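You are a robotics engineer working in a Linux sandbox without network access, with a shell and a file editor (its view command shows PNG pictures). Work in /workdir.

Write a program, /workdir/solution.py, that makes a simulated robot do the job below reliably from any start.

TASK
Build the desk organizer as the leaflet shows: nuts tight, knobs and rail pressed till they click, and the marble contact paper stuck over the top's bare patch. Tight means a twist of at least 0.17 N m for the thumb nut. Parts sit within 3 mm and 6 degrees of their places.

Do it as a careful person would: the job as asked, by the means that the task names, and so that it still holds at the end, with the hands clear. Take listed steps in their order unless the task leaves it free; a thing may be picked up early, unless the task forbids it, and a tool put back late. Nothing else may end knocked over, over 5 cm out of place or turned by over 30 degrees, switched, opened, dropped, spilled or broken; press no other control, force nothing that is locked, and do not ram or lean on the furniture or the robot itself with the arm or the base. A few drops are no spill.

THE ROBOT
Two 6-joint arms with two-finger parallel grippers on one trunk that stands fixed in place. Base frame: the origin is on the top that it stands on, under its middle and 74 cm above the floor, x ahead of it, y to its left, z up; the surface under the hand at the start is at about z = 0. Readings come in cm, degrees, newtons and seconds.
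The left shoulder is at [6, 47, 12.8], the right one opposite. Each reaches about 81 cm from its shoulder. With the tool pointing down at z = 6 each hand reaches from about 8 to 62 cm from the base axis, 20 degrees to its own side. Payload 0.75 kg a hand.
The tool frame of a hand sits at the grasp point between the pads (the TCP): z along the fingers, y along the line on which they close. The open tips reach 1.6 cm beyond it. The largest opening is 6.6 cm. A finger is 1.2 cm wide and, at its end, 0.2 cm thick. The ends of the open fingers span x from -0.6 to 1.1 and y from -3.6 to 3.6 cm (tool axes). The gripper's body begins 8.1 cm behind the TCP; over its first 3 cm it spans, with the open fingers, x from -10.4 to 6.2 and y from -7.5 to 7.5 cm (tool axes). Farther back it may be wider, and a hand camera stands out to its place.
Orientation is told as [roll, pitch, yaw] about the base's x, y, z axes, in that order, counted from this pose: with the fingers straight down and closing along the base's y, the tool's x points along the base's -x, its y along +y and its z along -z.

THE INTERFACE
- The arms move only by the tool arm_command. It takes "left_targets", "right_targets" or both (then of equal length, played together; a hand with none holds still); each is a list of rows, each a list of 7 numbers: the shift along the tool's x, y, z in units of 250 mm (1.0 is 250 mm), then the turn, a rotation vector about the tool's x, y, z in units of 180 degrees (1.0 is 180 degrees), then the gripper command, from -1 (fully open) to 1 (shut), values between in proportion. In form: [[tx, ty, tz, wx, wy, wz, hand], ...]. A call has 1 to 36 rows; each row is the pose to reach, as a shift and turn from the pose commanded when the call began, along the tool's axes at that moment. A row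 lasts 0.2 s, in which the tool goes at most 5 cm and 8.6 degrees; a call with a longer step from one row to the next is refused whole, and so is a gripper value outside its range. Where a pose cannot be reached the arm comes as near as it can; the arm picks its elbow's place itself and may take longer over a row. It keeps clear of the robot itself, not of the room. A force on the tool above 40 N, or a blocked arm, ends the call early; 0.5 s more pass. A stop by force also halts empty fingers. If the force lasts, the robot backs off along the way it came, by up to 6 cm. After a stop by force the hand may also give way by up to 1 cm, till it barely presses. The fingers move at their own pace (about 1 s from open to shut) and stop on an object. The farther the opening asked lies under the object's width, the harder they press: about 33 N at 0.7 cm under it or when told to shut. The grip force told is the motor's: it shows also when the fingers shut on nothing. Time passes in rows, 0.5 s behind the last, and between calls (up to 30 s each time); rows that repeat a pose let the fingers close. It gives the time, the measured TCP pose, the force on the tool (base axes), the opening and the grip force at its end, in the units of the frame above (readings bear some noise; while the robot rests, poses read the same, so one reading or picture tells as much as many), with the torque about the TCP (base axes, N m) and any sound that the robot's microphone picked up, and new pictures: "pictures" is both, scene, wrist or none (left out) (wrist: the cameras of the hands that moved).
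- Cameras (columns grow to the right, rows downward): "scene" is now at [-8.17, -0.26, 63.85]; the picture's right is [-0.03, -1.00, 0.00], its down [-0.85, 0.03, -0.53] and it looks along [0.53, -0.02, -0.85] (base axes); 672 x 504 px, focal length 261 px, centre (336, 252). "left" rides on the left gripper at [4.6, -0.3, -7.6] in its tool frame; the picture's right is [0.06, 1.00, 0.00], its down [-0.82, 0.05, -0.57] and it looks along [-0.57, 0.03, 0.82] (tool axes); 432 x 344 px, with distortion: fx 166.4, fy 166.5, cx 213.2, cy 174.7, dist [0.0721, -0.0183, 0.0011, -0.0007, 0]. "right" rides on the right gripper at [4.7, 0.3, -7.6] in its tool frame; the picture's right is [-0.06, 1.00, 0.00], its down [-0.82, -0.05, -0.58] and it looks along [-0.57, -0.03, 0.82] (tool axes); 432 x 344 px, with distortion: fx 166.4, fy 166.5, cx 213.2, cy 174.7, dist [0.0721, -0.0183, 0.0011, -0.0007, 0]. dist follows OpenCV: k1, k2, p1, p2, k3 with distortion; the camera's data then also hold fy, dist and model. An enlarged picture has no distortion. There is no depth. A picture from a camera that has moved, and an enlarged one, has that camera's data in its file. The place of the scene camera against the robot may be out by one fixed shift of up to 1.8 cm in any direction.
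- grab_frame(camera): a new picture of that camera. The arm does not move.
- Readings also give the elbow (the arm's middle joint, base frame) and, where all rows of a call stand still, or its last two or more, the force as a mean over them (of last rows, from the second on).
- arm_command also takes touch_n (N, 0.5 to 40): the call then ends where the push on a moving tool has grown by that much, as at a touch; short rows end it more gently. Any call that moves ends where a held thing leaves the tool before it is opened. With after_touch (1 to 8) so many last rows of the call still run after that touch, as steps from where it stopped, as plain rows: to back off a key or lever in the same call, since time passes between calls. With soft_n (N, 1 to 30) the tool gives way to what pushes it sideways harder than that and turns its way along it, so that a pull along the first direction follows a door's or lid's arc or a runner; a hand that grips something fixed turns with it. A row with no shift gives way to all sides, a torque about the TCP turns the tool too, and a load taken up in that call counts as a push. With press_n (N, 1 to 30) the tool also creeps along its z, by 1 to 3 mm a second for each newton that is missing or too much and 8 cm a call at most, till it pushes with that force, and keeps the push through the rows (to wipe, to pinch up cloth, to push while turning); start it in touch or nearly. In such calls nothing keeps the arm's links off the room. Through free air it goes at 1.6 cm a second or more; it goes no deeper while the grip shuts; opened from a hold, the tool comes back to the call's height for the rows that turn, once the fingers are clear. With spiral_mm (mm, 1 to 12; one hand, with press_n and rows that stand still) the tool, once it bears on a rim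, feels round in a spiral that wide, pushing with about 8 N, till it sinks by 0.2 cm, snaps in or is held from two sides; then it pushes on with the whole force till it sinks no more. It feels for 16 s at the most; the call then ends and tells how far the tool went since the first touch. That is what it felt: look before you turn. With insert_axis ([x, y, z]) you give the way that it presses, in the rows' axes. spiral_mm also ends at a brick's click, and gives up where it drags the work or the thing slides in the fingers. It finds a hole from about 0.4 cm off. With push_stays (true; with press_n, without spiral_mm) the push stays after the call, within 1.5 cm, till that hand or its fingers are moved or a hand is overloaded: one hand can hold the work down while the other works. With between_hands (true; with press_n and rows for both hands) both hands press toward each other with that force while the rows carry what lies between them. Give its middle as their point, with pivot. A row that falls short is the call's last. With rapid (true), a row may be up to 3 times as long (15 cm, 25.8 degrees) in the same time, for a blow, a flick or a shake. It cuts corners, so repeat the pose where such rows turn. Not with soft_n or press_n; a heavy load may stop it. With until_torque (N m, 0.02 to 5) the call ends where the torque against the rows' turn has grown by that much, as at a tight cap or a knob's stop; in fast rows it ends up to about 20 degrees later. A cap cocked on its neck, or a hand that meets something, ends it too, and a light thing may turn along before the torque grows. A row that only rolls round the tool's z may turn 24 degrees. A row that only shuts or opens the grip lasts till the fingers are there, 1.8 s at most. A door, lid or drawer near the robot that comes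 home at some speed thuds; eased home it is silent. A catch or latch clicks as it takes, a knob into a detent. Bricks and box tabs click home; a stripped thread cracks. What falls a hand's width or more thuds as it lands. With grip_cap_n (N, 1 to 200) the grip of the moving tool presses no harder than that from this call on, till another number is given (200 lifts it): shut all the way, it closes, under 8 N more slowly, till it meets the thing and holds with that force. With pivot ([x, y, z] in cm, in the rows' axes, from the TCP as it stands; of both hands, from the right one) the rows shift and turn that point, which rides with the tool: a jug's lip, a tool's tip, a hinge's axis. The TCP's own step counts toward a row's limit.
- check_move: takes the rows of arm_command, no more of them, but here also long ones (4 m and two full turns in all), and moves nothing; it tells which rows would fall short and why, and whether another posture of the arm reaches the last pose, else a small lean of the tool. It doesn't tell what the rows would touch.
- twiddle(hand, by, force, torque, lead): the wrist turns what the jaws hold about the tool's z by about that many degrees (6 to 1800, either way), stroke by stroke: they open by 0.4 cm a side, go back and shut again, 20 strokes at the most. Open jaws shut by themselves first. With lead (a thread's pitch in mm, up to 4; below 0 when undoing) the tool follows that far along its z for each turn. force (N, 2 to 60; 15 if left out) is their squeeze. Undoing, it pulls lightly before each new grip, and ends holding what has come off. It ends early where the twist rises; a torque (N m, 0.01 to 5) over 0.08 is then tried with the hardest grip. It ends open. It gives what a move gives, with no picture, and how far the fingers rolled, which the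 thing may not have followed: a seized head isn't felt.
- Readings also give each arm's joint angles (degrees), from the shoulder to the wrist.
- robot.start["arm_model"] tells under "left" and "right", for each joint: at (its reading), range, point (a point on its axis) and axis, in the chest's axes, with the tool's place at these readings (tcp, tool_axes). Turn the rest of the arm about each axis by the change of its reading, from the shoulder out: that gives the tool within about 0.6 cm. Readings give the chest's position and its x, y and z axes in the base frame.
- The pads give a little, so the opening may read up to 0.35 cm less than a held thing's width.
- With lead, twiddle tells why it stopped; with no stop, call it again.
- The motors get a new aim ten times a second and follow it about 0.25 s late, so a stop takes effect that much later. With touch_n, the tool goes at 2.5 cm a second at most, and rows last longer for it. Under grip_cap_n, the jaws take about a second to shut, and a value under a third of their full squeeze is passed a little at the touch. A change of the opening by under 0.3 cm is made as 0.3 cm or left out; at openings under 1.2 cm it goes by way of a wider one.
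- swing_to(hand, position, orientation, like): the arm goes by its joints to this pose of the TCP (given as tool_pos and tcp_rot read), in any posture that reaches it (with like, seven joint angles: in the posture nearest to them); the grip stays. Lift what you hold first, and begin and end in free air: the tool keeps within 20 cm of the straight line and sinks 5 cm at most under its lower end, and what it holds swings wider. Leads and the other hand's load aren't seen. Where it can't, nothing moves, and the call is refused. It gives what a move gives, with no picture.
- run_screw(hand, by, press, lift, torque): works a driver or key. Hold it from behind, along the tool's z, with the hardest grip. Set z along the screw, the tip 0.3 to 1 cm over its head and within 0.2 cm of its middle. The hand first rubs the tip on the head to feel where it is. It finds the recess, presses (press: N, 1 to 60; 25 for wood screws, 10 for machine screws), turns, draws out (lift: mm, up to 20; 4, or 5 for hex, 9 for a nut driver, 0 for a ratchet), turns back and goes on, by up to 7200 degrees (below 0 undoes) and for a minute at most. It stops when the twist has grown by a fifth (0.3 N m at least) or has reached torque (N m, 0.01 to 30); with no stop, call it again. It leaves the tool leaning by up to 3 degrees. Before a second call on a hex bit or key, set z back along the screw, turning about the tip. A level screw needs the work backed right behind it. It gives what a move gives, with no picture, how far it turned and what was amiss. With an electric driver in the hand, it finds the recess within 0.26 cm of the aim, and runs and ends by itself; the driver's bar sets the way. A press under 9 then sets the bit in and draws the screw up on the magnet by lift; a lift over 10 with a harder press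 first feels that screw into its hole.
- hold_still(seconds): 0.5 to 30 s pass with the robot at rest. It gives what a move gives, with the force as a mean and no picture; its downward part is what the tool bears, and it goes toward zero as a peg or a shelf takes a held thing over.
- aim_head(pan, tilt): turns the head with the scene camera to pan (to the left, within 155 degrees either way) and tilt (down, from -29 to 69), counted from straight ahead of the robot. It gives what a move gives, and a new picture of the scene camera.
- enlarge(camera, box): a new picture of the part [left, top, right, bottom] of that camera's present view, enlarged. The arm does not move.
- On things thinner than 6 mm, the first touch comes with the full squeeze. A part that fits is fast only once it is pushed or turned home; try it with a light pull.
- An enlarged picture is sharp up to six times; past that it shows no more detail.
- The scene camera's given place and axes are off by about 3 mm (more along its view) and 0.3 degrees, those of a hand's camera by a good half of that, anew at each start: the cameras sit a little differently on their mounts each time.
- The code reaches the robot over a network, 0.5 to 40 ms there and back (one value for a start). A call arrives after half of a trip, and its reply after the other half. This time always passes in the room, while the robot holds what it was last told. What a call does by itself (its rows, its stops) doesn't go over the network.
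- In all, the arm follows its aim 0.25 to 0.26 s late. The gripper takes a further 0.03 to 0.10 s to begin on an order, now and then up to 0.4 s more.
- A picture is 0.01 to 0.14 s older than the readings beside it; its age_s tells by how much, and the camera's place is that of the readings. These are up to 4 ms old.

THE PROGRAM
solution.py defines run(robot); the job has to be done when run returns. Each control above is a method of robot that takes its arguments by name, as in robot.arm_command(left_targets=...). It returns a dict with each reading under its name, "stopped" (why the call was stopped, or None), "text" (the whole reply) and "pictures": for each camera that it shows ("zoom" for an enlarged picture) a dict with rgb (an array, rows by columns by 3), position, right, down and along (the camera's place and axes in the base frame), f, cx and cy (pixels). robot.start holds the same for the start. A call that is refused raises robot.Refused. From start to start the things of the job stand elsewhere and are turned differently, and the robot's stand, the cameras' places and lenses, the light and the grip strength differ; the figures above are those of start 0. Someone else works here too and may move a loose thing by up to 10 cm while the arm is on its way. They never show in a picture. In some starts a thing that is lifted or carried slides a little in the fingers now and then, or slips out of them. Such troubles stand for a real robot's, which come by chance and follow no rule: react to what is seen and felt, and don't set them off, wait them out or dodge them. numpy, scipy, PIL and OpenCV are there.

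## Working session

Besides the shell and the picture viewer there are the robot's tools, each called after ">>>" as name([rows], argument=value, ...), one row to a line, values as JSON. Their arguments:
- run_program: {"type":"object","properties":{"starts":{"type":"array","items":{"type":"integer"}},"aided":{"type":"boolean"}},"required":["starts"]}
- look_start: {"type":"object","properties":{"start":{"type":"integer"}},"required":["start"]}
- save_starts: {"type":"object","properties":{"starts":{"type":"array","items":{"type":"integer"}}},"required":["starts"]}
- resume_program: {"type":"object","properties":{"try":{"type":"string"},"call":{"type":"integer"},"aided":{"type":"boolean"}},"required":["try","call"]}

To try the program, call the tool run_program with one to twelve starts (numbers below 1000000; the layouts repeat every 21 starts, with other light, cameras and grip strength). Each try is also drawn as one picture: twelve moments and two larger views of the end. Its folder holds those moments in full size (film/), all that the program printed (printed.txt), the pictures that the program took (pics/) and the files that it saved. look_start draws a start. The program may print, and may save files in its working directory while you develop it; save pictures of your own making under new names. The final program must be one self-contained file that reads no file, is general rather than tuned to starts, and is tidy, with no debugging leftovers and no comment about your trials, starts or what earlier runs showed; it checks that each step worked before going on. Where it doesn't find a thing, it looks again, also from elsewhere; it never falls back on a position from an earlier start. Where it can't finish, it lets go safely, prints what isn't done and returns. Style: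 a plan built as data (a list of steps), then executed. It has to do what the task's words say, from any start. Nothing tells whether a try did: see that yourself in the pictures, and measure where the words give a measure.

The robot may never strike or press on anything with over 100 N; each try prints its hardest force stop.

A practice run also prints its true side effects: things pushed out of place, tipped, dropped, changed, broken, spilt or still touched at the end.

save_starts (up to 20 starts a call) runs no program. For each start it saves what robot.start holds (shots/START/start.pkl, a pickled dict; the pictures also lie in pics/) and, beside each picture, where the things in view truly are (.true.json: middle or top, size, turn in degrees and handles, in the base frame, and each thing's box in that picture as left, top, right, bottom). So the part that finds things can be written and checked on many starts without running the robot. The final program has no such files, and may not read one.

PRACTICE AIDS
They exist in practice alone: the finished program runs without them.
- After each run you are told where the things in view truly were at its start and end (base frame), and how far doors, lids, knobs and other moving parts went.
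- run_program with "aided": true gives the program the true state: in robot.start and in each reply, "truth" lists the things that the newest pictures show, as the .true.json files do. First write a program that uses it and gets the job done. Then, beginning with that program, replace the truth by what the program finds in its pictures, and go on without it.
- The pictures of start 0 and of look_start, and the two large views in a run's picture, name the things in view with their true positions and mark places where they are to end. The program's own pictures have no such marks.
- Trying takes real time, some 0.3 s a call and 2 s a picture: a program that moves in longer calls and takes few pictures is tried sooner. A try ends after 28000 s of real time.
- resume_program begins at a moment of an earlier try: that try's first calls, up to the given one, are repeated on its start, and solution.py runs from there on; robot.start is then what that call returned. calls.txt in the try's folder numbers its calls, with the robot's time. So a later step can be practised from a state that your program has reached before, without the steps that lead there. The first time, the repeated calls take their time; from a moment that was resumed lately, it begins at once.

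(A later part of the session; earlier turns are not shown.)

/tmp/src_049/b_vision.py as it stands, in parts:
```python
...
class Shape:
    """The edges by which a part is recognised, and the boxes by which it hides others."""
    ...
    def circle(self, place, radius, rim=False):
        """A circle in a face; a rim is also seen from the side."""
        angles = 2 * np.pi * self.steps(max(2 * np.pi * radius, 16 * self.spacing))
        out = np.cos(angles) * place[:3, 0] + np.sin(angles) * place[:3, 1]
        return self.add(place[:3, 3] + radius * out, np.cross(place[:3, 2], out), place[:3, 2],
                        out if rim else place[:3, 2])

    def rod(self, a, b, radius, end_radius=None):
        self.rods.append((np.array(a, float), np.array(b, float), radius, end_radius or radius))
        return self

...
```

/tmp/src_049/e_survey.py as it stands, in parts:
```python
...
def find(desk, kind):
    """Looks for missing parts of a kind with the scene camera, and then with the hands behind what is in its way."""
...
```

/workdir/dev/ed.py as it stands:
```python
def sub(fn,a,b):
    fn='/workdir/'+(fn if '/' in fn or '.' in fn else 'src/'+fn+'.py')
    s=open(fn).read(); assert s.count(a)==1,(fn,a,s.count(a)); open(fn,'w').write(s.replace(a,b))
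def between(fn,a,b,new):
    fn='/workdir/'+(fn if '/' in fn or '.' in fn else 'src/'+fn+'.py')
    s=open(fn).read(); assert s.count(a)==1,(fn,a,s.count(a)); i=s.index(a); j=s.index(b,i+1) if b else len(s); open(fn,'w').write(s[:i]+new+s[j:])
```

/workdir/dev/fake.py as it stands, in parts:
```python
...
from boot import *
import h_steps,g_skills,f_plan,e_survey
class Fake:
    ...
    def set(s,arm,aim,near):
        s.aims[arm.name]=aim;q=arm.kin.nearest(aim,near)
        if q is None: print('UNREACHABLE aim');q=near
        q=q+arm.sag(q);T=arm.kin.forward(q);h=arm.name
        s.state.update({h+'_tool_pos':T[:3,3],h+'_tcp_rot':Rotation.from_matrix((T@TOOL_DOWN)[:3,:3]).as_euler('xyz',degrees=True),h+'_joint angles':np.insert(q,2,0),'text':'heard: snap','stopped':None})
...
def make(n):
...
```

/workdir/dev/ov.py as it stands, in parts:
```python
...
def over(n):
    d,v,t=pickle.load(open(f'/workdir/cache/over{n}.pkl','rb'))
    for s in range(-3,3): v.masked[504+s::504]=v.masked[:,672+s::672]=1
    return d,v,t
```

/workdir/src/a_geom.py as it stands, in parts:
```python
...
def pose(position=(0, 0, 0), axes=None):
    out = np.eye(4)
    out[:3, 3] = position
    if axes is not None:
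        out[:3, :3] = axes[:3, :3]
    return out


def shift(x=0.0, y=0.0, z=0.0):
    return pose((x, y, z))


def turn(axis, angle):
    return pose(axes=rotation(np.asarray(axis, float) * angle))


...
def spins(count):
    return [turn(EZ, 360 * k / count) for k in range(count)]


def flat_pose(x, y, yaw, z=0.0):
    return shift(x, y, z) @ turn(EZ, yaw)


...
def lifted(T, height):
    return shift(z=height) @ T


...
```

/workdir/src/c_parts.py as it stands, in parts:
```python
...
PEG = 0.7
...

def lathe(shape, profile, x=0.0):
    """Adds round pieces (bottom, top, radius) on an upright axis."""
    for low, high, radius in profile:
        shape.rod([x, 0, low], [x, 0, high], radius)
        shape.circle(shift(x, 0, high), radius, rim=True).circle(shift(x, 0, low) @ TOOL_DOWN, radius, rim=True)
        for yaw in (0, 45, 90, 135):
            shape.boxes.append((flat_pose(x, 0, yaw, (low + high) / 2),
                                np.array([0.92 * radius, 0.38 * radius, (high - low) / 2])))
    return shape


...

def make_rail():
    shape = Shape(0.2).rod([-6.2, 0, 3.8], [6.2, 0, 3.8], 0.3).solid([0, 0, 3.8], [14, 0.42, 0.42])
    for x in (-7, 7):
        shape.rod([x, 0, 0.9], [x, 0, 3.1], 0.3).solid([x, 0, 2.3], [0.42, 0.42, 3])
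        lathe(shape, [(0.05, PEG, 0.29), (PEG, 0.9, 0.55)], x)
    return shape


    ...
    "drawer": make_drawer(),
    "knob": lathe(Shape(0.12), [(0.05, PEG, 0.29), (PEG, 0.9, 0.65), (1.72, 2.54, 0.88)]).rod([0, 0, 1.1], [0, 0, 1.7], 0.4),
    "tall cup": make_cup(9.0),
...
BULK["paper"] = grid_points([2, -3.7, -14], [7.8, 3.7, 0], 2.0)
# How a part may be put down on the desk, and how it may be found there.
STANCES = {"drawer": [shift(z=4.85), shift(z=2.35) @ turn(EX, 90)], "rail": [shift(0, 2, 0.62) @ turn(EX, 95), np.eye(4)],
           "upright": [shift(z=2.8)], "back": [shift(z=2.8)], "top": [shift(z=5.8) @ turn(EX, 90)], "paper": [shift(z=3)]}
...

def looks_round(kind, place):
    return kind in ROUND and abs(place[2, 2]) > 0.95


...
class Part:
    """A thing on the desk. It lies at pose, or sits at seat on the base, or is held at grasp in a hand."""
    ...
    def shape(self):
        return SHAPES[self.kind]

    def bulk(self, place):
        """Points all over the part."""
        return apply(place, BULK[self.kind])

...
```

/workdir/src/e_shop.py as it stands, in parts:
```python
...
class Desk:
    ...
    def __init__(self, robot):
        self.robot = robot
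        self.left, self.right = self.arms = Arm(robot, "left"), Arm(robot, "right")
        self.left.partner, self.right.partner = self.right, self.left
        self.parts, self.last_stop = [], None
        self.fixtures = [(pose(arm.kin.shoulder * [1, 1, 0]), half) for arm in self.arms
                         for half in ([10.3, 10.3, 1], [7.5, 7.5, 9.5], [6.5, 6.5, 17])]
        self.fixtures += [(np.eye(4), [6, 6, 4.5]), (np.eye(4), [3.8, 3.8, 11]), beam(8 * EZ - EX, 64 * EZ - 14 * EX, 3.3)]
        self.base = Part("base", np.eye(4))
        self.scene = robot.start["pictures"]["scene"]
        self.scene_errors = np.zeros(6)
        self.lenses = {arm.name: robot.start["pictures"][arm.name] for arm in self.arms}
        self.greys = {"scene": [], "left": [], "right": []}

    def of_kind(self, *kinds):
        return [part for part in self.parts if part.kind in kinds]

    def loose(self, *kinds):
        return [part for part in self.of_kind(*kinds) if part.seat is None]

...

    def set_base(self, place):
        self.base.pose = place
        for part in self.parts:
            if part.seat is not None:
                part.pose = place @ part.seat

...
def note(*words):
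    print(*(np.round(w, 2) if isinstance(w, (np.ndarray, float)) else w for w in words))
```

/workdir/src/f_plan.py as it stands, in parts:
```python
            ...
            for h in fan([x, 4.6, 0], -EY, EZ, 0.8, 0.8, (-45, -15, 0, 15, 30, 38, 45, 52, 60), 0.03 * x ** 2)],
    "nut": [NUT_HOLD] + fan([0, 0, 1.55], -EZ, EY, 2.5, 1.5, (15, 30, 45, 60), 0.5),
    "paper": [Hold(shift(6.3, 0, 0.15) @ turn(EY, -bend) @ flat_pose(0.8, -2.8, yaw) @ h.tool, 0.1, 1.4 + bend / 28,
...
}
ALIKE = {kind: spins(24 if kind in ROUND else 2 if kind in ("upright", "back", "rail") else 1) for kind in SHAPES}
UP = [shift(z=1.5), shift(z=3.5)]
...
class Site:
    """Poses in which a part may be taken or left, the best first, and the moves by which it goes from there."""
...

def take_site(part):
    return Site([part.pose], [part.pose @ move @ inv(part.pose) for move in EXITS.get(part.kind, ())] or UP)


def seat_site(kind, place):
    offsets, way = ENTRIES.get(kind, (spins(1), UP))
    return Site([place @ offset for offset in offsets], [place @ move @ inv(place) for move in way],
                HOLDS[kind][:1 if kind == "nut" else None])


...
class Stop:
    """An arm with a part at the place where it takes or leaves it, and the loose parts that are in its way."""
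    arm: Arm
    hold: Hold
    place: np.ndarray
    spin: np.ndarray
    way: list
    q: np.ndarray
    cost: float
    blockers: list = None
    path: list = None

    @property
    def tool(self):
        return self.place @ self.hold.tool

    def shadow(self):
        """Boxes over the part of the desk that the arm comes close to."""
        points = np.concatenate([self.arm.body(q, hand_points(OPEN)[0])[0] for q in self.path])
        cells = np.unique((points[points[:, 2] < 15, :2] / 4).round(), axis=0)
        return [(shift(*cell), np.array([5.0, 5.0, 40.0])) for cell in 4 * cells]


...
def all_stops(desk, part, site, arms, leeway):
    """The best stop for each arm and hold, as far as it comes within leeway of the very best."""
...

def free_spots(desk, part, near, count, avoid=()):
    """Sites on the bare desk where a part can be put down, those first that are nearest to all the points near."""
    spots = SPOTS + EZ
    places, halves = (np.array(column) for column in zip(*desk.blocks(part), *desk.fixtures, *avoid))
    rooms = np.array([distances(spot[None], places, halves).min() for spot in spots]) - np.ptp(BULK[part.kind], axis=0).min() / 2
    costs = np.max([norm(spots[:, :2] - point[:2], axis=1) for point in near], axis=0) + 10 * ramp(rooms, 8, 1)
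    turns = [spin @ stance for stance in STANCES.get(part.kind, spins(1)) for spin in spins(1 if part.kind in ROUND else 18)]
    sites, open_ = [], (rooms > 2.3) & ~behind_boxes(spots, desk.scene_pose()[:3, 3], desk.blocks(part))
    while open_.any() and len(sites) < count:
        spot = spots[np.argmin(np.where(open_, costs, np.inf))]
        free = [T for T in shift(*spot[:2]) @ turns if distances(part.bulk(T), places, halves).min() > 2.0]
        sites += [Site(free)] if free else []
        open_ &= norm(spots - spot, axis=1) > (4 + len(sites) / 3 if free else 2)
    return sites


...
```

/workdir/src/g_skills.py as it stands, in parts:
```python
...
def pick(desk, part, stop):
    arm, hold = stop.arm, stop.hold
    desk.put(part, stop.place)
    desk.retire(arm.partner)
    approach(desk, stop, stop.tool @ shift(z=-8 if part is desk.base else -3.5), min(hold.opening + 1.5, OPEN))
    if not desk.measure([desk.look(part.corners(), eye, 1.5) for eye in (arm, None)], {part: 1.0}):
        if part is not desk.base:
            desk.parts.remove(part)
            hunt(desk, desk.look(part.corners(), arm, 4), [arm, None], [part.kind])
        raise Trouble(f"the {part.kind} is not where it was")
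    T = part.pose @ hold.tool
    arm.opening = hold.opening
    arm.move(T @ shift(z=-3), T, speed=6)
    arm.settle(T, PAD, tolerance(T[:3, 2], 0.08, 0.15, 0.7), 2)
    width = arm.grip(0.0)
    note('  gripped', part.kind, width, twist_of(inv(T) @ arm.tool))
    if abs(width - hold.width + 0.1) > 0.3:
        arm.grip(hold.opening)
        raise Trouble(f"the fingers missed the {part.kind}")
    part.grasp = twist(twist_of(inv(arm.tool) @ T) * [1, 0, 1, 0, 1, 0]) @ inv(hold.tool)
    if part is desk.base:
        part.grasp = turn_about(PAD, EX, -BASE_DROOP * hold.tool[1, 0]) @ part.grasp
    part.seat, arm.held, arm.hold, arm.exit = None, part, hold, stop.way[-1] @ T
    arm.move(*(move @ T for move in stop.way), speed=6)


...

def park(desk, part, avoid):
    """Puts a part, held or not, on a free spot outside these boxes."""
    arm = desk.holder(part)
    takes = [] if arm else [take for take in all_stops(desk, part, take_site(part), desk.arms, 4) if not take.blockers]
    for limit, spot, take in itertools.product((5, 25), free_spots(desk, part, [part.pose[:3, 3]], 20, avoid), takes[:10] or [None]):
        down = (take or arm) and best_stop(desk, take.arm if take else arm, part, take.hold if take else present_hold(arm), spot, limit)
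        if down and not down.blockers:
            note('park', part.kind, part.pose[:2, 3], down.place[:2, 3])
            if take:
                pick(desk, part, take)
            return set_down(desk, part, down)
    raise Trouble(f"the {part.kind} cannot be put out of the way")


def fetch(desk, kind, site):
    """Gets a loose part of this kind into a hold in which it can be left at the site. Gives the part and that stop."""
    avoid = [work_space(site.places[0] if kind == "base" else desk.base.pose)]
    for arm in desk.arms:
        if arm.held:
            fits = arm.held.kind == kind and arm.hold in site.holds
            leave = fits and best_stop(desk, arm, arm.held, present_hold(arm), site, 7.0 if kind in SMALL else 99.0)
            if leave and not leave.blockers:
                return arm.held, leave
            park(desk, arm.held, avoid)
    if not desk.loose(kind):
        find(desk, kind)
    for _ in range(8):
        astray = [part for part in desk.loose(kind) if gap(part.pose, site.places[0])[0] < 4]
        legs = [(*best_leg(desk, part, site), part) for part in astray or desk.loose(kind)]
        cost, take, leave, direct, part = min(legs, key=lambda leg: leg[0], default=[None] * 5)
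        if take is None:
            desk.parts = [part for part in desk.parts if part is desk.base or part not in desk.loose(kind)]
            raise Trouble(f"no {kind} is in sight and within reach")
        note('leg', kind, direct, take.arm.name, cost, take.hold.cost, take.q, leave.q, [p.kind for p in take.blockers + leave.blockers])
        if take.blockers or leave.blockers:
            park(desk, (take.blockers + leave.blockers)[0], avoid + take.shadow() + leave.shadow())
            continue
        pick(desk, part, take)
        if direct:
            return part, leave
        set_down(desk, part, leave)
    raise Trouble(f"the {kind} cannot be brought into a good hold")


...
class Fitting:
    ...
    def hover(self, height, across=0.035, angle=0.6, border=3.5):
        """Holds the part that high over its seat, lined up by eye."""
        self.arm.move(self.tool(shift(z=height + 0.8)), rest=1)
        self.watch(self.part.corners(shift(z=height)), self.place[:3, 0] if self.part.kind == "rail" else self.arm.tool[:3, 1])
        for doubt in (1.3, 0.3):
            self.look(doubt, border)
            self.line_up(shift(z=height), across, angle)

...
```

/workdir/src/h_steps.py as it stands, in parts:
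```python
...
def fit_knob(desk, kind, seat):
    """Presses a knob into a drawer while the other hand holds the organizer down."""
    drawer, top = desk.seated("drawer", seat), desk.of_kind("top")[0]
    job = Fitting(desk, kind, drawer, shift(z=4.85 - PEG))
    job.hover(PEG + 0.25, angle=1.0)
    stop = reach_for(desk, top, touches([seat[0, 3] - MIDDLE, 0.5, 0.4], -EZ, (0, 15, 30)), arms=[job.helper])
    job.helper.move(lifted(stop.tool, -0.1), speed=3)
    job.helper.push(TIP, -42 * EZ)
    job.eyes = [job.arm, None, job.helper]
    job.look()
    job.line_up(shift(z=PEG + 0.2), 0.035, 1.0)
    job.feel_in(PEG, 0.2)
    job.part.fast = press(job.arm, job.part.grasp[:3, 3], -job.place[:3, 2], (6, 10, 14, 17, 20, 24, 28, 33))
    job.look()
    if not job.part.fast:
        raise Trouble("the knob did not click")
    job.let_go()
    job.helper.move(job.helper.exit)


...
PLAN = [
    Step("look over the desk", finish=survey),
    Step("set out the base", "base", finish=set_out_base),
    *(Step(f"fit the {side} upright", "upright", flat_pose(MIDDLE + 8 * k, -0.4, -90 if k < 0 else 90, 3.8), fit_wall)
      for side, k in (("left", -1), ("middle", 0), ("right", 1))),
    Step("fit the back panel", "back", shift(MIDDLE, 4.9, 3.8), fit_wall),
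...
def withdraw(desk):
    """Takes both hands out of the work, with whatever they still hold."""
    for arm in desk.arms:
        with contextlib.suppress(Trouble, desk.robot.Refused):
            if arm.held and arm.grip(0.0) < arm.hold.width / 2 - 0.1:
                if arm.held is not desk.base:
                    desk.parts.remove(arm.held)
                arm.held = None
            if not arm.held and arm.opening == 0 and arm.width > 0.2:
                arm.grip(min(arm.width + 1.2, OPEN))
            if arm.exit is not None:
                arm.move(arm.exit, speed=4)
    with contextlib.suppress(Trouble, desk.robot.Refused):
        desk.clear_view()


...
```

View /workdir/m.png

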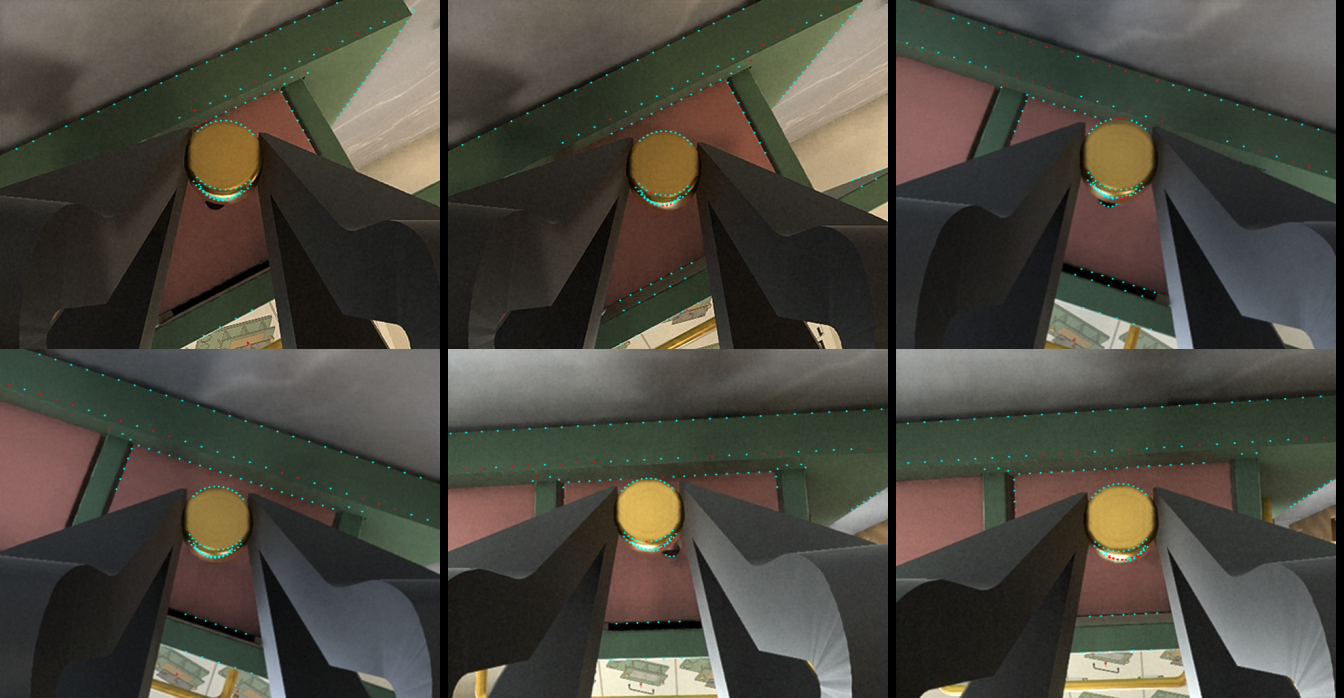

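```bash
cd /workdir/dev; cat > /tmp/e.py <<'E'
from ed import *
sub('c_parts','''def lathe(shape, profile, x=0.0):''','''def lathe(shape, profile, x=0.0, bevel=0.0):''')
sub('c_parts','''        shape.circle(shift(x, 0, high), radius, rim=True).circle(''','''        shape.circle(shift(x, 0, high), radius - bevel, rim=True).circle(''')
sub('c_parts','''def make_rail():''','''def make_knob():
    shank = lathe(Shape(0.12), [(0.05, PEG, 0.29), (PEG, 0.9, 0.65)]).rod([0, 0, 1.1], [0, 0, 1.7], 0.4)
    return lathe(shank, [(1.74, 2.57, 0.88)], bevel=0.09)


def make_rail():''')
sub('c_parts','''lathe(Shape(0.12), [(0.05, PEG, 0.29), (PEG, 0.9, 0.65), (1.72, 2.54, 0.88)]).rod([0, 0, 1.1], [0, 0, 1.7], 0.4),''','make_knob(),')
sub('h_steps','''    job.hover(PEG + 0.25, angle=1.0)
''','''    job.eyes = [job.arm, job.helper, None]
    job.hover(PEG + 0.25, angle=1.0)
''')
sub('h_steps','''    job.eyes = [job.arm, None, job.helper]
''','')
E
python3 - < /tmp/e.py; cat ../src/e_survey.py; sed -n 1,58p ../src/c_parts.py; cat svall.sh; cat sv.py
```

```text
from e_shop import *


# ----------------------------------------------------------------------------
# Finding things on the desk.
# ----------------------------------------------------------------------------

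# What there is, and how many of it, in the order in which it is looked for.
THINGS = {"leaflet": 1, "rack": 1, "upright": 3, "back": 1, "top": 1, "bag": 1, "block": 1, "drawer": 2,
          "stand": 1, "paper": 1, "short cup": 1, "tall cup": 1, "rail": 1, "nut": 2, "knob": 2}
FURNITURE = ("rack", "stand", "block", "leaflet", "bag")
HUES = COLOURS | {"base": green, "top": green, "short cup": blue, "rack": lambda log: np.maximum(green(log), brown(log))}


def edge_maps(view):
    """For each of eight directions, how surely an edge runs that way at each pixel."""
    grey = view.log.mean(axis=2, keepdims=True)
    picture = cv2.GaussianBlur(0.58 * grey + 1.73 * (view.log - grey), (0, 0), 0.8)
    du, dv = (cv2.Sobel(picture, -1, *order, scale=1 / 8) for order in ((1, 0), (0, 1)))
    uu, uv, vv = (du * du).sum(2), (du * dv).sum(2), (dv * dv).sum(2)
    strength, twice = 255 * ramp(np.sqrt(uu + vv), 0.012, 0.05), np.arctan2(-2 * uv, vv - uu)
    return [np.uint8(strength * ramp(np.cos(twice - np.float32(k * np.pi / 4)), 0.6, 0.9)) for k in range(8)]


def unexplained(desk, view):
    """The pixels that lie neither on an arm nor on an edge of something known."""
    known = view.masked.copy()
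    for part in desk.parts:
        sighting = Sighting(view, part.shape, lambda x: part.pose, blocks=desk.blocks(part))
        sighting.search(None, 0.0)
        for pixel in sighting.origins.round().astype(int).tolist():
            cv2.circle(known, pixel, 3, 1, -1)
    return known == 0


def guesses(desk, view, maps, kind, stance):
    """Where the outline of a thing in this stance runs along edges: a score, the spot in the line of sight, and the thing."""
    shape, eye = SHAPES[kind], view.pose[:3, 3]
    step, middle = 2 * shape.spacing, apply(stance, shape.boxes[0][0][:3, 3])
    spots = np.array(np.meshgrid(np.arange(-3, 72, step), np.arange(-64, 72, step), middle[2])).reshape(3, -1).T
    spots = spots[view.holds(view.project(spots))]
    reach = int(0.5 * step * view.f / np.median(apply(inv(view.pose), spots)[:, 2]) + 0.5)
    colour = HUES.get(kind, plain)
    spots = spots[cv2.dilate(colour(view.log), np.ones((25, 25)))[tuple(view.project(spots).astype(int).T[::-1])] > 0.8]
    hue = cv2.dilate(shows(colour, view.log), np.ones((5, 5))) * unexplained(desk, view)
    disc = cv2.getStructuringElement(cv2.MORPH_ELLIPSE, (2 * reach + 1,) * 2)
    maps = np.array([cv2.blur(cv2.dilate(np.uint8(edges * hue), disc), disc.shape) for edges in maps])
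    maps -= np.minimum(maps, np.roll(maps, 4, axis=0) // 2)
    maps[:, [0, -1]] = maps[:, :, [0, -1]] = 100
    spots = spots[~behind_boxes(spots, eye, desk.blocks(margin=0.4) + desk.fixtures)]
    radius = norm((apply(stance, BULK[kind]) - middle)[:, :2], axis=1).max()
    turns = spins(1 if looks_round(kind, stance) else 2 * int(np.pi * radius / step))
    cells, found = (spots / (12 if turns[1:] else 3)).round() @ [1000, 1, 0], []
    for cell, spin in itertools.product(np.unique(cells), turns):
        near = spots[cells == cell]
        centre = near.mean(axis=0)
        T = pose(centre) @ spin @ pose(-middle) @ stance
        points, tangents, _ = shape.outline(apply(inv(T), eye))
        if len(points) and (kind != "leaflet" or T[0, 1] > 0.8):
            some = np.linspace(0, len(points) - 1, 60).astype(int)
            points, ahead = apply(T, points[some]), apply(T, (points + 0.01 * tangents)[some])
            ways = np.round(np.arctan2(*(view.project(ahead) - view.project(points)).T[::-1]) * 8 / np.pi).astype(int) % 8
            u, v = np.clip(view.project(points + (near - centre)[:, None]) + 0.5, 0, view.size - 1).astype(int).transpose(2, 0, 1)
            scores = maps[ways, v, u].mean(axis=1) / 255
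            part = Part(kind, pose(near[scores.argmax()] - centre) @ T)
            found.append((scores.max(), view.on_level(view.project(part.bulk(part.pose).mean(axis=0)), 2), part))
    return sorted(found, key=lambda option: -option[0])


def missing(desk, kind):
    return THINGS[kind] - len(desk.of_kind(kind))


def likeliest(desk, rivals, eyes, doubt):
    """Takes a closer look at a spot. Of the things that may be there, gives the one that is seen best, or none."""
    views = [desk.look(rivals[0].corners(), eye, 2.5) for eye in eyes]
    rivals = [part for part in rivals if desk.measure(views, {part: doubt}, 0.5 if part.kind in FURNITURE else FOUND)
              and part.count > len(part.shape.rows) / 8
              and all(gap(part.pose, other.pose)[0] > 1.5 for other in desk.loose(*SMALL, *PANELS))]
    return sorted(rivals, key=lambda part: part.count * part.shape.spacing * (part.support - 0.6))[-1:]


def search(desk, view, maps, eyes, kind):
    """The things of a kind that a view shows and that are not known yet, the surest first."""
    alike = ("nut", "knob") if kind in ("nut", "knob") else [kind]
    options = sorted((option for other in alike for stance in LIES.get(other, spins(1))
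                      for option in guesses(desk, view, maps, other, stance)), key=lambda option: -option[0])
    found = []
    for _ in range(6):
        if not options or options[0][0] < 0.25 or sum(part.support > 0.85 for part in found) >= missing(desk, kind):
            break
        rivals, (best, spot, _) = [], options[0]
        for score, middle, part in options:
            if score > 0.7 * best and norm(middle - spot) < 2.2 and all(
                    other.kind != part.kind or gap(other.pose, part.pose)[1] > 25 for other in rivals):
                rivals.append(part)
        found += [part for part in likeliest(desk, rivals[:6], eyes, 2.5 * SHAPES[kind].spacing + 0.2)
                  if part.kind == kind and all(gap(part.pose, other.pose)[0] > 2 for other in found)]
        note('  tried', kind, float(best), spot, [(p.kind, round(p.support, 2)) for p in rivals[:6]])
        options = [option for option in options if norm(option[1] - spot) >= 2.2]
    return sorted(found, key=lambda part: -part.support)


def hunt(desk, view, eyes, kinds):
    """Looks for what is missing of these kinds: where it is kept, then all over a view."""
    maps = edge_maps(view)
    for kind in kinds:
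        for place in [holder.pose @ home for keeper, kept, home in HOMES if kept == kind for holder in desk.of_kind(keeper)]:
            if missing(desk, kind):
                desk.parts += likeliest(desk, [Part(kind, place)], eyes, 0.3 if kind in SMALL else 0.8)
        if missing(desk, kind):
            desk.parts += search(desk, view, maps, eyes, kind)[:missing(desk, kind)]


def find_base(desk, view):
    """Finds the base anew, with all that is on it."""
    rest, before = copy.copy(desk), desk.base.pose
    rest.parts = desk.loose(*THINGS)
    for _, _, guess in guesses(rest, view, edge_maps(view), "base", np.eye(4))[:5]:
        desk.set_base(guess.pose)
        if desk.measure([desk.look(desk.base.corners(), border=2.5)], {desk.base: 1.5}):
            return
    desk.set_base(before)
    raise Trouble("the base is not in sight")


def find(desk, kind):
    """Looks for missing parts of a kind with the scene camera, and then with the hands behind what is in its way."""
    desk.clear_view()
    hunt(desk, desk.overview(), [None], [kind])
    spots = np.array(list(itertools.product(range(-2, 67, 2), range(-60, 50, 2), [1.0])))
    screens = [desk.blocks(*desk.loose(*THINGS), margin=1)]
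    screens += [part.shape.blocks(part.pose, 1) for part in desk.loose("stand", "drawer", "tall cup", "top", "rack", "block")]
    for screen in screens:
        hidden = spots[behind_boxes(spots, desk.scene_pose()[:3, 3], screen)]
        for arm in desk.nearest_arms(hidden) if len(hidden) else ():
            if missing(desk, kind) and not arm.held and desk.watch(arm, hidden, EZ, (50, 65, 85)):
                hunt(desk, desk.look(hidden, arm, 3), [arm], [kind])
                desk.retire(arm)
                break


def check_base(desk):
    if not desk.measure([desk.look(desk.base.corners(), border=2.5)], {desk.base: 1.0}, 0.72) and not desk.holder(desk.base):
        find_base(desk, desk.overview())


def check_desk(desk):
    """Makes sure that the base and the loose parts are where they were, and looks for those that are not."""
    check_base(desk)
    quarters, gone = {}, set()
    for part in desk.loose(*SMALL):
        if not desk.holder(part):
            quarters.setdefault((part.pose[0, 3] > 32, part.pose[1, 3] > -12), []).append(part)
    for parts in quarters.values():
        view = desk.look(np.concatenate([part.corners() for part in parts]), border=2.5)
        for part in parts:
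            seen = copy.copy(part)
            desk.parts.remove(part)
            if desk.measure([view], {seen: 0.8}, 0.5) or seen.count < 40:
                desk.parts.append(part)
            else:
                gone.add(part.kind)
    if gone:
        note('gone', gone)
        hunt(desk, desk.overview(), [None], [kind for kind in THINGS if kind in gone])
from b_vision import *


# ----------------------------------------------------------------------------
# The kit: colours, shapes, and where the leaflet puts each part.
# The base's x runs towards the cups, its y towards the back.
# ----------------------------------------------------------------------------

def green(log):
    return ramp(log[..., 1] - log[..., 0], 0.05, 0.13) * ramp(log[..., 1] - log[..., 2], -0.07, 0.0)


def pink(log):
    return ramp(log[..., 0] - 2 * log[..., 1] + log[..., 2], 0.08, 0.16) * ramp(log[..., 0] - log[..., 1], 0.08, 0.16)


def yellow(log):
    return ramp(2 * log[..., 1] - log[..., 0] - log[..., 2], 0.1, 0.25) * ramp(log[..., 0] - log[..., 1], -0.04, 0.06)


def brown(log):
    return ramp(log[..., 0] - log[..., 2], 0.15, 0.25) * ramp(log[..., 1] - log[..., 2], 0.04, 0.1)


def blue(log):
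    return ramp(log[..., 2] - log[..., 1], 0.12, 0.22)


def plain(log):
    return ramp(np.ptp(log, axis=-1), 0.4, 0.25)


COLOURS = {"upright": green, "drawer": pink, "nut": yellow, "knob": yellow, "rail": yellow, "block": brown, "bag": brown,
           "stand": plain}

ROUND = ("nut", "knob", "tall cup", "short cup")
SMALL = (*ROUND, "rail", "drawer")
PANELS = ("upright", "back", "top")
DECK = 1.6
SLOT_DEPTH = 0.6
MIDDLE = -3.4
STUD_X = 10.2
STUD_TOP = 8.4
ROOF = DECK - SLOT_DEPTH + 5.6 + 0.8
RAIL_Y = 4.6
PATCH_Y = -1.0
PEG = 0.7
TOP_SEAT = shift(MIDDLE, 0, ROOF - 0.4)
PAPER_EDGE = np.array([0, 3.7, 0])


def make_base():
    shape = Shape(0.5).box(np.array([0, 0, DECK - 0.6]), [31, 12, 1.2])
    for k in (-1, 0, 1):
        shape.rectangle(shift(MIDDLE + 8 * k, -0.4, DECK), 0.88, 9.48)
    shape.rectangle(shift(MIDDLE, 4.9, DECK), 16.88, 0.47)
    for k in (-1, 1):
        shape.circle(shift(12.5, 2.9 * k, DECK), 2.25)
python3 sv.py $(seq 21 30) > /tmp/o1 2>&1 & python3 sv.py $(seq 31 40) > /tmp/o2 2>&1; wait; cat /tmp/o1 /tmp/o2
from ov import *
from boot import from_truth
import time,e_shop,e_survey
def quiet(*w): pass
e_shop.SHOW=e_shop.RECORD=e_shop.note=e_survey.note=quiet
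def sketch(v,d):
    im=v.rgb[...,::-1].copy()
    for p in d.parts:
        s=Sighting(v,p.shape,lambda x:p.pose,None,d.blocks(p),COLOURS.get(p.kind));s.search(np.zeros(1),.1);s.equations(np.zeros(1),.25);draw([s],np.zeros(1),im=im)
    return im
def compare(d,t):
    tr=copy.copy(d);tr.parts=[];from_truth(tr,t);out=[];off=(d.base.pose-tr.base.pose)[:2,3]
    for k in THINGS:
        for p in d.of_kind(k):
            u=min(tr.of_kind(k),key=lambda u:gap(u.pose,p.pose)[0],default=None);bad=p.support<.75
            s=f'{k}:{p.support:.2f}'
            if u:
                c=apply(p.pose,[0,0,2.05]) if k=='rail' else p.pose[:3,3]
                e=norm(c[:2]-u.pose[:2,3]-off);a=0 if k in ROUND else wrap(yaw_of(p.pose)-yaw_of(u.pose),180 if k=='rail' else 360)
                if e>1.5 or abs(a)>4: s+=f'!!({e:.1f},{a:.0f})@{c[0]:.0f},{c[1]:.0f}';bad=True
            if k=='rail': s+=f'z{p.pose[2,3]:.1f}';bad=True
            if k in('bag','leaflet','block'): s+=f'@{p.pose[0,3]:.0f},{p.pose[1,3]:.0f},{yaw_of(p.pose):.0f}'
            if bad: out.append(s)
        if missing(d,k): out.append(f'MISSING:{k}({len(d.of_kind(k))}/{len(tr.of_kind(k))})')
    return ' '.join(out)
if __name__=='__main__':
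    if '-v' in sys.argv: e_survey.note=print;sys.argv.remove('-v')
    for n in map(int,sys.argv[1:]):
        d,v,t=over(n);d.base=Part('base',np.eye(4));looks=[]
        d.look=lambda *a,**k:looks.append(1) or v
        t0=time.time();d.parts=[d.base];find_base(d,v)
        d.adjust([(None,None,*d.locate_camera(v,d.base.shape,d.base.pose,[3]*6,1.0)[:2])],d.base.pose);v.pose=d.scene_pose()
        hunt(d,v,[None],THINGS);pickle.dump(d.parts,open(f'/workdir/cache/parts{n%21}.pkl','wb'))
        print(n,f'{time.time()-t0:.0f}s',len(looks),compare(d,t),flush=True)
        cv2.imwrite(f'/tmp/sv{n}.png',sketch(v,d))
```

```bash
cd /workdir/dev; cat > /tmp/e.py <<'E'
from ed import *
between('c_parts','# How a part may be put down','STANCES = ','# How a part may be put down on the desk; and how it may lie there after a fall, first of all on its side.\n')
between('c_parts','LIES = ','\n\ndef looks_round','''FALLEN = {"drawer": [shift(z=3.5) @ turn(EY, angle) for angle in (-90, 90)],
          "knob": [shift(0, 1.5, 0.44) @ turn(EX, 76), shift(z=2.6) @ TOOL_DOWN],
          **{kind: [shift(0, height / 2, radius) @ turn(EX, 90), shift(z=height) @ TOOL_DOWN]
             for kind, radius, height in (("nut", 1.25, 2.1), ("tall cup", 2.2, 9.0), ("short cup", 2.2, 4.5))}}
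''')
sub('c_parts','''    def bulk(self, place):''','''    @property
    def upside_down(self):
        return self.kind in ROUND and self.pose[2, 2] < -0.95

    def bulk(self, place):''')
sub('e_shop','self.parts, self.last_stop = [], None','self.parts, self.lost, self.last_stop = [], set(), None')
sub('e_shop','''    def set_base(self, place):''','''    def lose(self, part):
        """Notes that a part is gone, and may have fallen over."""
        if part is not self.base:
            self.parts.remove(part)
            self.lost.add(part.kind)

    def set_base(self, place):''')
sub('e_survey','''for stance in LIES.get(other, spins(1))
''','''for stance in stances(desk, other)
''')
sub('e_survey','''def likeliest(''','''def stances(desk, kind):
    """How a thing may be found on the bare desk."""
    if kind in (*PANELS, "paper"):
        return []
    return [*STANCES.get(kind, spins(1)), *FALLEN.get(kind, []) * (kind in desk.lost)]


def likeliest(''')
sub('e_survey','''                    other.kind != part.kind or gap(other.pose, part.pose)[1] > 25 for other in rivals):''','''                    other.kind != part.kind or gap(other.pose, part.pose)[1] > 35 for other in rivals):''')
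sub('e_survey','likeliest(desk, rivals[:6]','likeliest(desk, rivals[:8]')
sub('e_survey','''        note('gone', gone)
''','''        note('gone', gone)
        desk.lost |= gone
''')
sub('g_skills','''        if part is not desk.base:
            desk.parts.remove(part)
''','''        if part is not desk.base:
            desk.lose(part)
''')
sub('g_skills','''        if take is None:
            desk.parts = [part for part in desk.parts if part is desk.base or part not in desk.loose(kind)]
''','''        if take is None and part and part.upside_down:
            park(desk, part, avoid)
            continue
        if take is None:
            desk.parts = [part for part in desk.parts if part is desk.base or part not in desk.loose(kind)]
            desk.lost ^= {kind}
''')
sub('h_steps','''        desk.parts.remove(part)
        find(''','''        desk.lose(part)
        find(''')
sub('h_steps','''                if arm.held is not desk.base:
                    desk.parts.remove(arm.held)
''','''                desk.lose(arm.held)
''')
sub('f_plan','''    turns = [spin @ stance for stance in STANCES.get(part.kind, spins(1)) for spin in spins(1 if part.kind in ROUND else 18)]
''','''    rests = FALLEN[part.kind][:1] if part.upside_down else STANCES.get(part.kind, spins(1))
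    turns = [spin @ stance for stance in rests for spin in spins(1 if looks_round(part.kind, stance) else 18)]
''')
sub('f_plan','''ALIKE = {''','''# A round part that stands on its head is taken like this, and laid on its side.
RIGHTING = {kind: fan([0, 0, height], EZ, EY, width, 1.2, [45])
            for kind, height, width in (("nut", 0.45, 1.6), ("knob", 0.85, 1.3), ("tall cup", 2, 4.4), ("short cup", 2, 4.4))}
ALIKE = {''')
sub('f_plan','''    return Site([part.pose], [part.pose @ move @ inv(part.pose) for move in EXITS.get(part.kind, ())] or UP)''','''    way = [part.pose @ move @ inv(part.pose) for move in EXITS.get(part.kind, ())]
    return Site([part.pose], way or UP, RIGHTING[part.kind] if part.upside_down else None)''')
E
python3 - < /tmp/e.py; cat > /tmp/fl.py <<'E'
import sys;sys.path.insert(0,'/workdir/dev')
from fake import *
def nt(*w):
    if w[0] in('leg','park'): print('    ',*(np.round(x,1) if isinstance(x,(np.ndarray,float)) else x for x in w[:6]),flush=True)
for m in (e_shop,g_skills,h_steps,f_plan): m.note=nt
rng=np.random.default_rng(0)
for kind in sys.argv[1:]:
  for st in FALLEN[kind]:
   for rep in range(2):
    desk=make(7);desk.parts=[desk.base]+desk.of_kind(*FURNITURE)+[Part('top',np.eye(4),TOP_SEAT)];desk.set_base(desk.base.pose)
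    p=Part(kind,flat_pose(*[(15,-22),(17,15)][rep],rng.uniform(0,360))@st);desk.parts.append(p);step=[s for s in PLAN if s.kind==kind][0]
    print(kind,p.pose[:3,2].round(1),p.pose[:3,3].round(1));t=time.process_time()
    try: fetch(desk,kind,seat_site(kind,desk.base.pose@step.seat));print('     ok',round(time.process_time()-t))
    except Trouble as e: print('     FAIL',e)
E
(python3 /tmp/fl.py nut knob drawer > /tmp/o1 2>&1 &  python3 /tmp/fl.py "tall cup" "short cup" > /tmp/o2 2>&1; wait; cat /tmp/o1 /tmp/o2 | cut -c1-200 | head -c 6000)
```

```text
nut [-0.8  0.7  0. ] [ 15.8 -22.7   1.2]
     leg nut False right 8.4 1.5
     leg nut True left 1.0 0.0
     ok 3
nut [1.  0.1 0. ] [16.  14.9  1.2]
     FAIL no nut is in sight and within reach
nut [ 0.  0. -1.] [ 15.  -22.    2.1]
     park nut [ 15. -22.] [ 15.5 -26. ]
     FAIL no nut is in sight and within reach
nut [ 0.  0. -1.] [17.  15.   2.1]
     FAIL the nut cannot be put out of the way
knob [-0.9 -0.4  0.2] [ 16.4 -21.4   0.4]
     leg knob True right 6.9 4.2
     ok 3
knob [-0.5 -0.8  0.2] [17.8 16.3  0.4]
     FAIL no knob is in sight and within reach
knob [ 0.  0. -1.] [ 15.  -22.    2.6]
     FAIL the knob cannot be put out of the way
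knob [ 0.  0. -1.] [17.  15.   2.6]
     FAIL the knob cannot be put out of the way
drawer [1.  0.3 0. ] [ 15.  -22.    3.5]
     leg drawer False right 8.5 1.0
     leg drawer True left 2.7 0.4
     ok 5
drawer [-0.9  0.4  0. ] [17.  15.   3.5]
     leg drawer False left 7.7 0.4
     leg drawer True left 2.0 0.1
     ok 2
drawer [ 0.4 -0.9  0. ] [ 15.  -22.    3.5]
     leg drawer False right 8.5 1.8
     leg drawer True right 2.8 0.0
     ok 6
drawer [1. 0. 0.] [17.  15.   3.5]
     leg drawer True left 6.2 1.0
     ok 1
tall cup [-0.8  0.7  0. ] [ 18.4 -24.9   2.2]
     leg tall cup True right 2.4 1.8
     ok 1
tall cup [1.  0.1 0. ] [12.5 14.4  2.2]
     FAIL no tall cup is in sight and within reach
tall cup [ 0.  0. -1.] [ 15. -22.   9.]
     leg tall cup False right 6.3 1.0
     leg tall cup True right 1.5 1.0
     ok 52
tall cup [ 0.  0. -1.] [17. 15.  9.]
     leg tall cup False right 6.5 1.0
     leg tall cup True right 1.6 1.0
     ok 93
short cup [-0.9 -0.4  0. ] [ 17.1 -21.1   2.2]
     leg short cup True right 1.7 1.0
     ok 1
short cup [-0.5 -0.9  0. ] [18.2 16.9  2.2]
     FAIL no short cup is in sight and within reach
short cup [ 0.  0. -1.] [ 15.  -22.    4.5]
     leg short cup False right 6.3 1.0
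     leg short cup True right 1.6 1.0
     ok 72
short cup [ 0.  0. -1.] [17.  15.   4.5]
     FAIL the short cup cannot be put out of the way
```

```bash
cd /workdir/dev; cat > /tmp/e.py <<'E'
from ed import *
sub('c_parts','''    def upside_down(self):
        return self.kind in ROUND and self.pose[2, 2] < -0.95
''','''    def toppled(self):
        return self.kind in ROUND and self.pose[2, 2] < 0.5 and self.pose[2, 3] < 2.5 - 7 * self.pose[2, 2]
''')
between('f_plan','# A round part that stands on its head','ALIKE = {','''# A round part that has fallen awkwardly is taken like this, and laid down with its head towards the robot.
RIGHTING = {kind: fan([0, 0, foot], EZ, EY, width, 1.2, [45, 55]) + fan([0, 0, head], EZ, EY, HOLDS[kind][0].width, 1.2, [75, 90, 105])
            for kind, foot, width, head in (("nut", 0.4, 1.6, 1.6), ("knob", 0.8, 1.3, 2.15), ("tall cup", 2, 4.4, 4),
                                            ("short cup", 2, 4.4, 2))}
''')
sub('f_plan','''    way = [part.pose @ move @ inv(part.pose) for move in EXITS.get(part.kind, ())]
    return Site([part.pose], way or UP, RIGHTING[part.kind] if part.upside_down else None)''','''    return Site([part.pose], [part.pose @ move @ inv(part.pose) for move in EXITS.get(part.kind, ())] or UP, holds)''')
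sub('f_plan','def take_site(part):','def take_site(part, holds=None):')
sub('f_plan','def free_spots(desk, part, near, count, avoid=()):','def free_spots(desk, part, near, count, avoid=(), turns=None):')
between('f_plan','    rests = FALLEN','    sites, open_','''    turns = turns or [spin @ stance for stance in STANCES.get(part.kind, spins(1)) for spin in spins(1 if part.kind in ROUND else 18)]
''')
sub('g_skills','def park(desk, part, avoid):','def park(desk, part, avoid, holds=None, turns=None):')
sub('g_skills','all_stops(desk, part, take_site(part), desk.arms, 4)','all_stops(desk, part, take_site(part, holds), desk.arms, 4)')
sub('g_skills','''    for limit, spot, take in itertools.product((5, 25), free_spots(desk, part, [part.pose[:3, 3]], 20, avoid), takes[:10] or [None]):''','''    spots = free_spots(desk, part, [part.pose[:3, 3]], 20, avoid, turns)
    for limit, spot, take in itertools.product((5, 25), spots, takes[:10] or [None]):''')
sub('g_skills','''        if take is None and part and part.upside_down:
            park(desk, part, avoid)
''','''        if take is None and part and part.toppled:
            turns = [turn(EZ, yaw) @ lifted(FALLEN[kind][0], 0.2) for yaw in (-90, -60, -120)]
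            park(desk, part, [(desk.base.pose, [21, 12, 30]), (part.pose, [3, 3, 3])], RIGHTING[kind], turns)
''')
E
python3 - < /tmp/e.py; (python3 /tmp/fl.py nut knob > /tmp/o1 2>&1 &  python3 /tmp/fl.py "tall cup" "short cup" > /tmp/o2 2>&1; wait; cat /tmp/o1 /tmp/o2 | cut -c1-200 | head -c 6000)
```

```text
nut [-0.8  0.7  0. ] [ 15.8 -22.7   1.2]
     leg nut False right 8.4 1.5
     leg nut True left 1.0 0.0
     ok 3
nut [1.  0.1 0. ] [16.  14.9  1.2]
     FAIL the nut cannot be put out of the way
nut [ 0.  0. -1.] [ 15.  -22.    2.1]
     park nut [ 15. -22.] [ 19.4 -29.5]
     park nut [ 19.4 -29.5] [ 11.9 -31. ]
     park nut [ 11.9 -31. ] [  9.  -19.5]
     leg nut False right 7.6 1.5
     leg nut True left 1.0 0.0
     ok 7
nut [ 0.  0. -1.] [17.  15.   2.1]
     FAIL the nut cannot be put out of the way
knob [-0.9 -0.4  0.2] [ 16.4 -21.4   0.4]
     leg knob True right 6.9 4.2
     ok 2
knob [-0.5 -0.8  0.2] [17.8 16.3  0.4]
     FAIL the knob cannot be put out of the way
knob [ 0.  0. -1.] [ 15.  -22.    2.6]
     FAIL the knob cannot be put out of the way
knob [ 0.  0. -1.] [17.  15.   2.6]
     FAIL the knob cannot be put out of the way
tall cup [-0.8  0.7  0. ] [ 18.4 -24.9   2.2]
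     leg tall cup True right 2.4 1.8
     ok 0
tall cup [1.  0.1 0. ] [12.5 14.4  2.2]
     park tall cup [12.5 14.4] [44.  28.5]
     leg tall cup True left 2.3 1.0
     ok 2
tall cup [ 0.  0. -1.] [ 15. -22.   9.]
     park tall cup [ 15. -22.] [ 20.  -28.5]
     leg tall cup True right 1.5 1.0
     ok 1
tall cup [ 0.  0. -1.] [17. 15.  9.]
     park tall cup [17. 15.] [11.9 11.2]
     leg tall cup True left 1.3 1.0
     ok 1
short cup [-0.9 -0.4  0. ] [ 17.1 -21.1   2.2]
     leg short cup True right 1.7 1.0
     ok 0
short cup [-0.5 -0.9  0. ] [18.2 16.9  2.2]
     FAIL the short cup cannot be put out of the way
short cup [ 0.  0. -1.] [ 15.  -22.    4.5]
     park short cup [ 15. -22.] [ 10.2 -13.5]
     leg short cup True right 2.0 1.0
     ok 1
short cup [ 0.  0. -1.] [17.  15.   4.5]
     FAIL the short cup cannot be put out of the way
```

```bash
cd /workdir/dev; cat > /tmp/e.py <<'E'
from ed import *
sub('f_plan','(15, 30, 45, 60), 0.5)','(15, 30, 42, 51), 0.5)')
E
python3 - < /tmp/e.py; sed -i 's/(17,15)/(14,18)/' /tmp/fl.py; (python3 /tmp/fl.py nut > /tmp/o1 2>&1 &  python3 /tmp/fl.py knob "short cup" > /tmp/o2 2>&1; wait; cat /tmp/o1 /tmp/o2 | cut -c1-200 | head -c 6000); cat why.py
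```

```text
nut [-0.8  0.7  0. ] [ 15.8 -22.7   1.2]
     leg nut False right 8.8 1.8
     leg nut True left 0.8 0.0
     ok 4
nut [1.  0.1 0. ] [13.  17.9  1.2]
     FAIL the nut cannot be put out of the way
nut [ 0.  0. -1.] [ 15.  -22.    2.1]
     park nut [ 15. -22.] [ 19.4 -29.5]
     park nut [ 19.4 -29.5] [ 11.9 -31. ]
     park nut [ 11.9 -31. ] [  9.  -19.5]
     leg nut False right 6.6 1.4
     leg nut True left 1.0 0.0
     ok 7
nut [ 0.  0. -1.] [14.  18.   2.1]
     FAIL the nut cannot be put out of the way
knob [-0.7  0.6  0.2] [ 16.1 -23.    0.4]
     leg knob True right 7.1 4.2
     ok 4
knob [1.  0.1 0.2] [12.5 17.8  0.4]
     FAIL the knob cannot be put out of the way
knob [ 0.  0. -1.] [ 15.  -22.    2.6]
     FAIL the knob cannot be put out of the way
knob [ 0.  0. -1.] [14.  18.   2.6]
     FAIL the knob cannot be put out of the way
short cup [-0.9 -0.4  0. ] [ 17.1 -21.1   2.2]
     leg short cup True right 1.7 1.0
     ok 0
short cup [-0.5 -0.9  0. ] [15.2 19.9  2.2]
     park short cup [15.2 19.9] [10.2 13.5]
     leg short cup False left 4.9 1.0
     leg short cup True right 0.0 0.0
     ok 4
short cup [ 0.  0. -1.] [ 15.  -22.    4.5]
     park short cup [ 15. -22.] [ 10.2 -13.5]
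     leg short cup True right 2.0 1.0
     ok 1
short cup [ 0.  0. -1.] [14.  18.   4.5]
     FAIL the short cup cannot be put out of the way
from fake import *
import collections
def why(desk,part,site,arms=None,short=False):
    for arm in arms or desk.arms:
        out=[]
        for i,hold in enumerate(site.holds or HOLDS[part.kind]):
            r='.'
            for place in site.places:
              for spin in ALIKE[part.kind]:
                T=place@spin@hold.tool
                for q in arm.postures(T):
                    bad=[(o.kind[:3] if o else 'FIX') for o,v in desk.clearances(arm,[q],hold.opening,None,[part],False).items() if v<.1]
                    r='+'.join(bad) or 'path'
            s=best_stop(desk,arm,part,hold,site,20)
            out.append(f'{s.cost:.0f}' if s else r)
        if set(out)!={'.'}: print('  ',arm.name[0],dict(collections.Counter(out)) if short else ' '.join(out))
def S(P,offs=(np.eye(4),),way=UP,holds=None): return Site([P@o for o in offs],[P@m@inv(P) for m in way],holds)
if __name__=='__main__':
  edge=np.array([0,3.7,0]);raised=lambda a,h:shift(z=h)@turn_about(edge,EX,-a)
  for n in map(int,sys.argv[2:]):
    desk=make(n);B=desk.base.pose;k=sys.argv[1];p=desk.of_kind(k)[0];print(n,p.pose[:2,3],round(yaw_of(p.pose)),B[:2,3])
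    desk.parts=[q for q in desk.parts if q.kind not in('upright','back')]
    if k!='top': desk.put(desk.of_kind('top')[0],B@shift(MIDDLE,0,7))
    why(desk,p,Site([p.pose]))
    why(desk,p,{'paper':S(B@shift(MIDDLE,-1,7.4),[shift(z=1.8)],[raised(25,1),raised(55,3)]),'top':S(B@shift(MIDDLE,0,7),[shift(z=1.2)@turn(EX,11)]),'rail':S(B@shift(MIDDLE,4.6,6.7))}[k],{'paper':[desk.right],'top':[desk.left]}.get(k))
```

```bash
cd /workdir/dev; (python3 fake.py 1 6 0 9 > /tmp/o1 2>&1 & python3 fake.py 2 7 10 > /tmp/o2 2>&1; wait; cat /tmp/o1 /tmp/o2 | grep -v '^ *$' | cut -c1-300 | head -c 5000)
```

```text
1 <23,3,-12:34> <29,3,-90:12> <30,2,-75:12> <28,1,-60:13> <25,-1,-45:33> baseR4 PARK:knob [20s] nut*R4 nut*R4 draw*R5 [13s] draw*R6 (L4) [8s] knobL4 [8s] knob*R16 knobL13 [71s] sim 978 cpu 141
6 <32,-6,94:88> <30,-4,-90:15> <31,-4,-75:34> <28,-5,-60:33> <25,1,-45:33> [20s] nut*R4 [8s] draw*R5 [8s] draw*R5 knobL10 [13s] knobR8 [7s] sim 922 cpu 77
0 <32,1,-87:35> <30,1,-90:14> <30,1,-75:13> <29,-1,-60:13> <26,1,-45:34> [21s] [8s] nut*R10 PARK:drawer nut*R6 papeR5 PARK:drawer draw*R9 drawR6 PARK:knob [19s] draw*R5 [6s] knobL15 PARK:short cup knobL11 [66s] knobL5 sim 987 cpu 139
9 <25,3,-106:14> nut*R5 [6s] papeR5 PARK:drawer draw*R5 [13s] draw*R9 drawR5 (L4) [6s] knob*R9 knobL5 [11s] sim 940 cpu 56
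2 <27,2,-90:26> <29,1,-90:44> <27,-1,-75:46> <25,-2,-60:41> <23,-4,-45:41> [22s] rail*L14 railL6 [125s] draw*R5 [11s] draw*R15 drawR12 PARK:short cup drawR8 (R9) [9s] knobL4 
   !!press the right knob in: no knob is in sight and within reach fit_knob:327>__init__:154>fetch:112
 [14s] shorR4 sim 880 cpu 201
7 <28,-2,-91:18> <29,-1,-90:16> <26,-2,-75:62> <24,-6,-60:59> <24,-10,-45:14> [25s] nut*R6 [13s] nutR5 PARK:drawer papeR8 PARK:drawer papeR4 draw*R5 (L4) [14s] draw*R6 (R4) [7s] knobL9 [30s] 
   !!press the right knob in: no knob is in sight and within reach fit_knob:327>__init__:154>fetch:112
 [21s] sim 891 cpu 127
10 <30,1,-89:19> <30,1,-90:18> <30,1,-75:17> <30,1,-60:14> <30,1,-45:12> baseR9 PARK:short cup baseR5 PARK:knob [20s] nut*R4 draw*R5 [13s] draw*R6 [7s] knobR4 sim 1011 cpu 68
```

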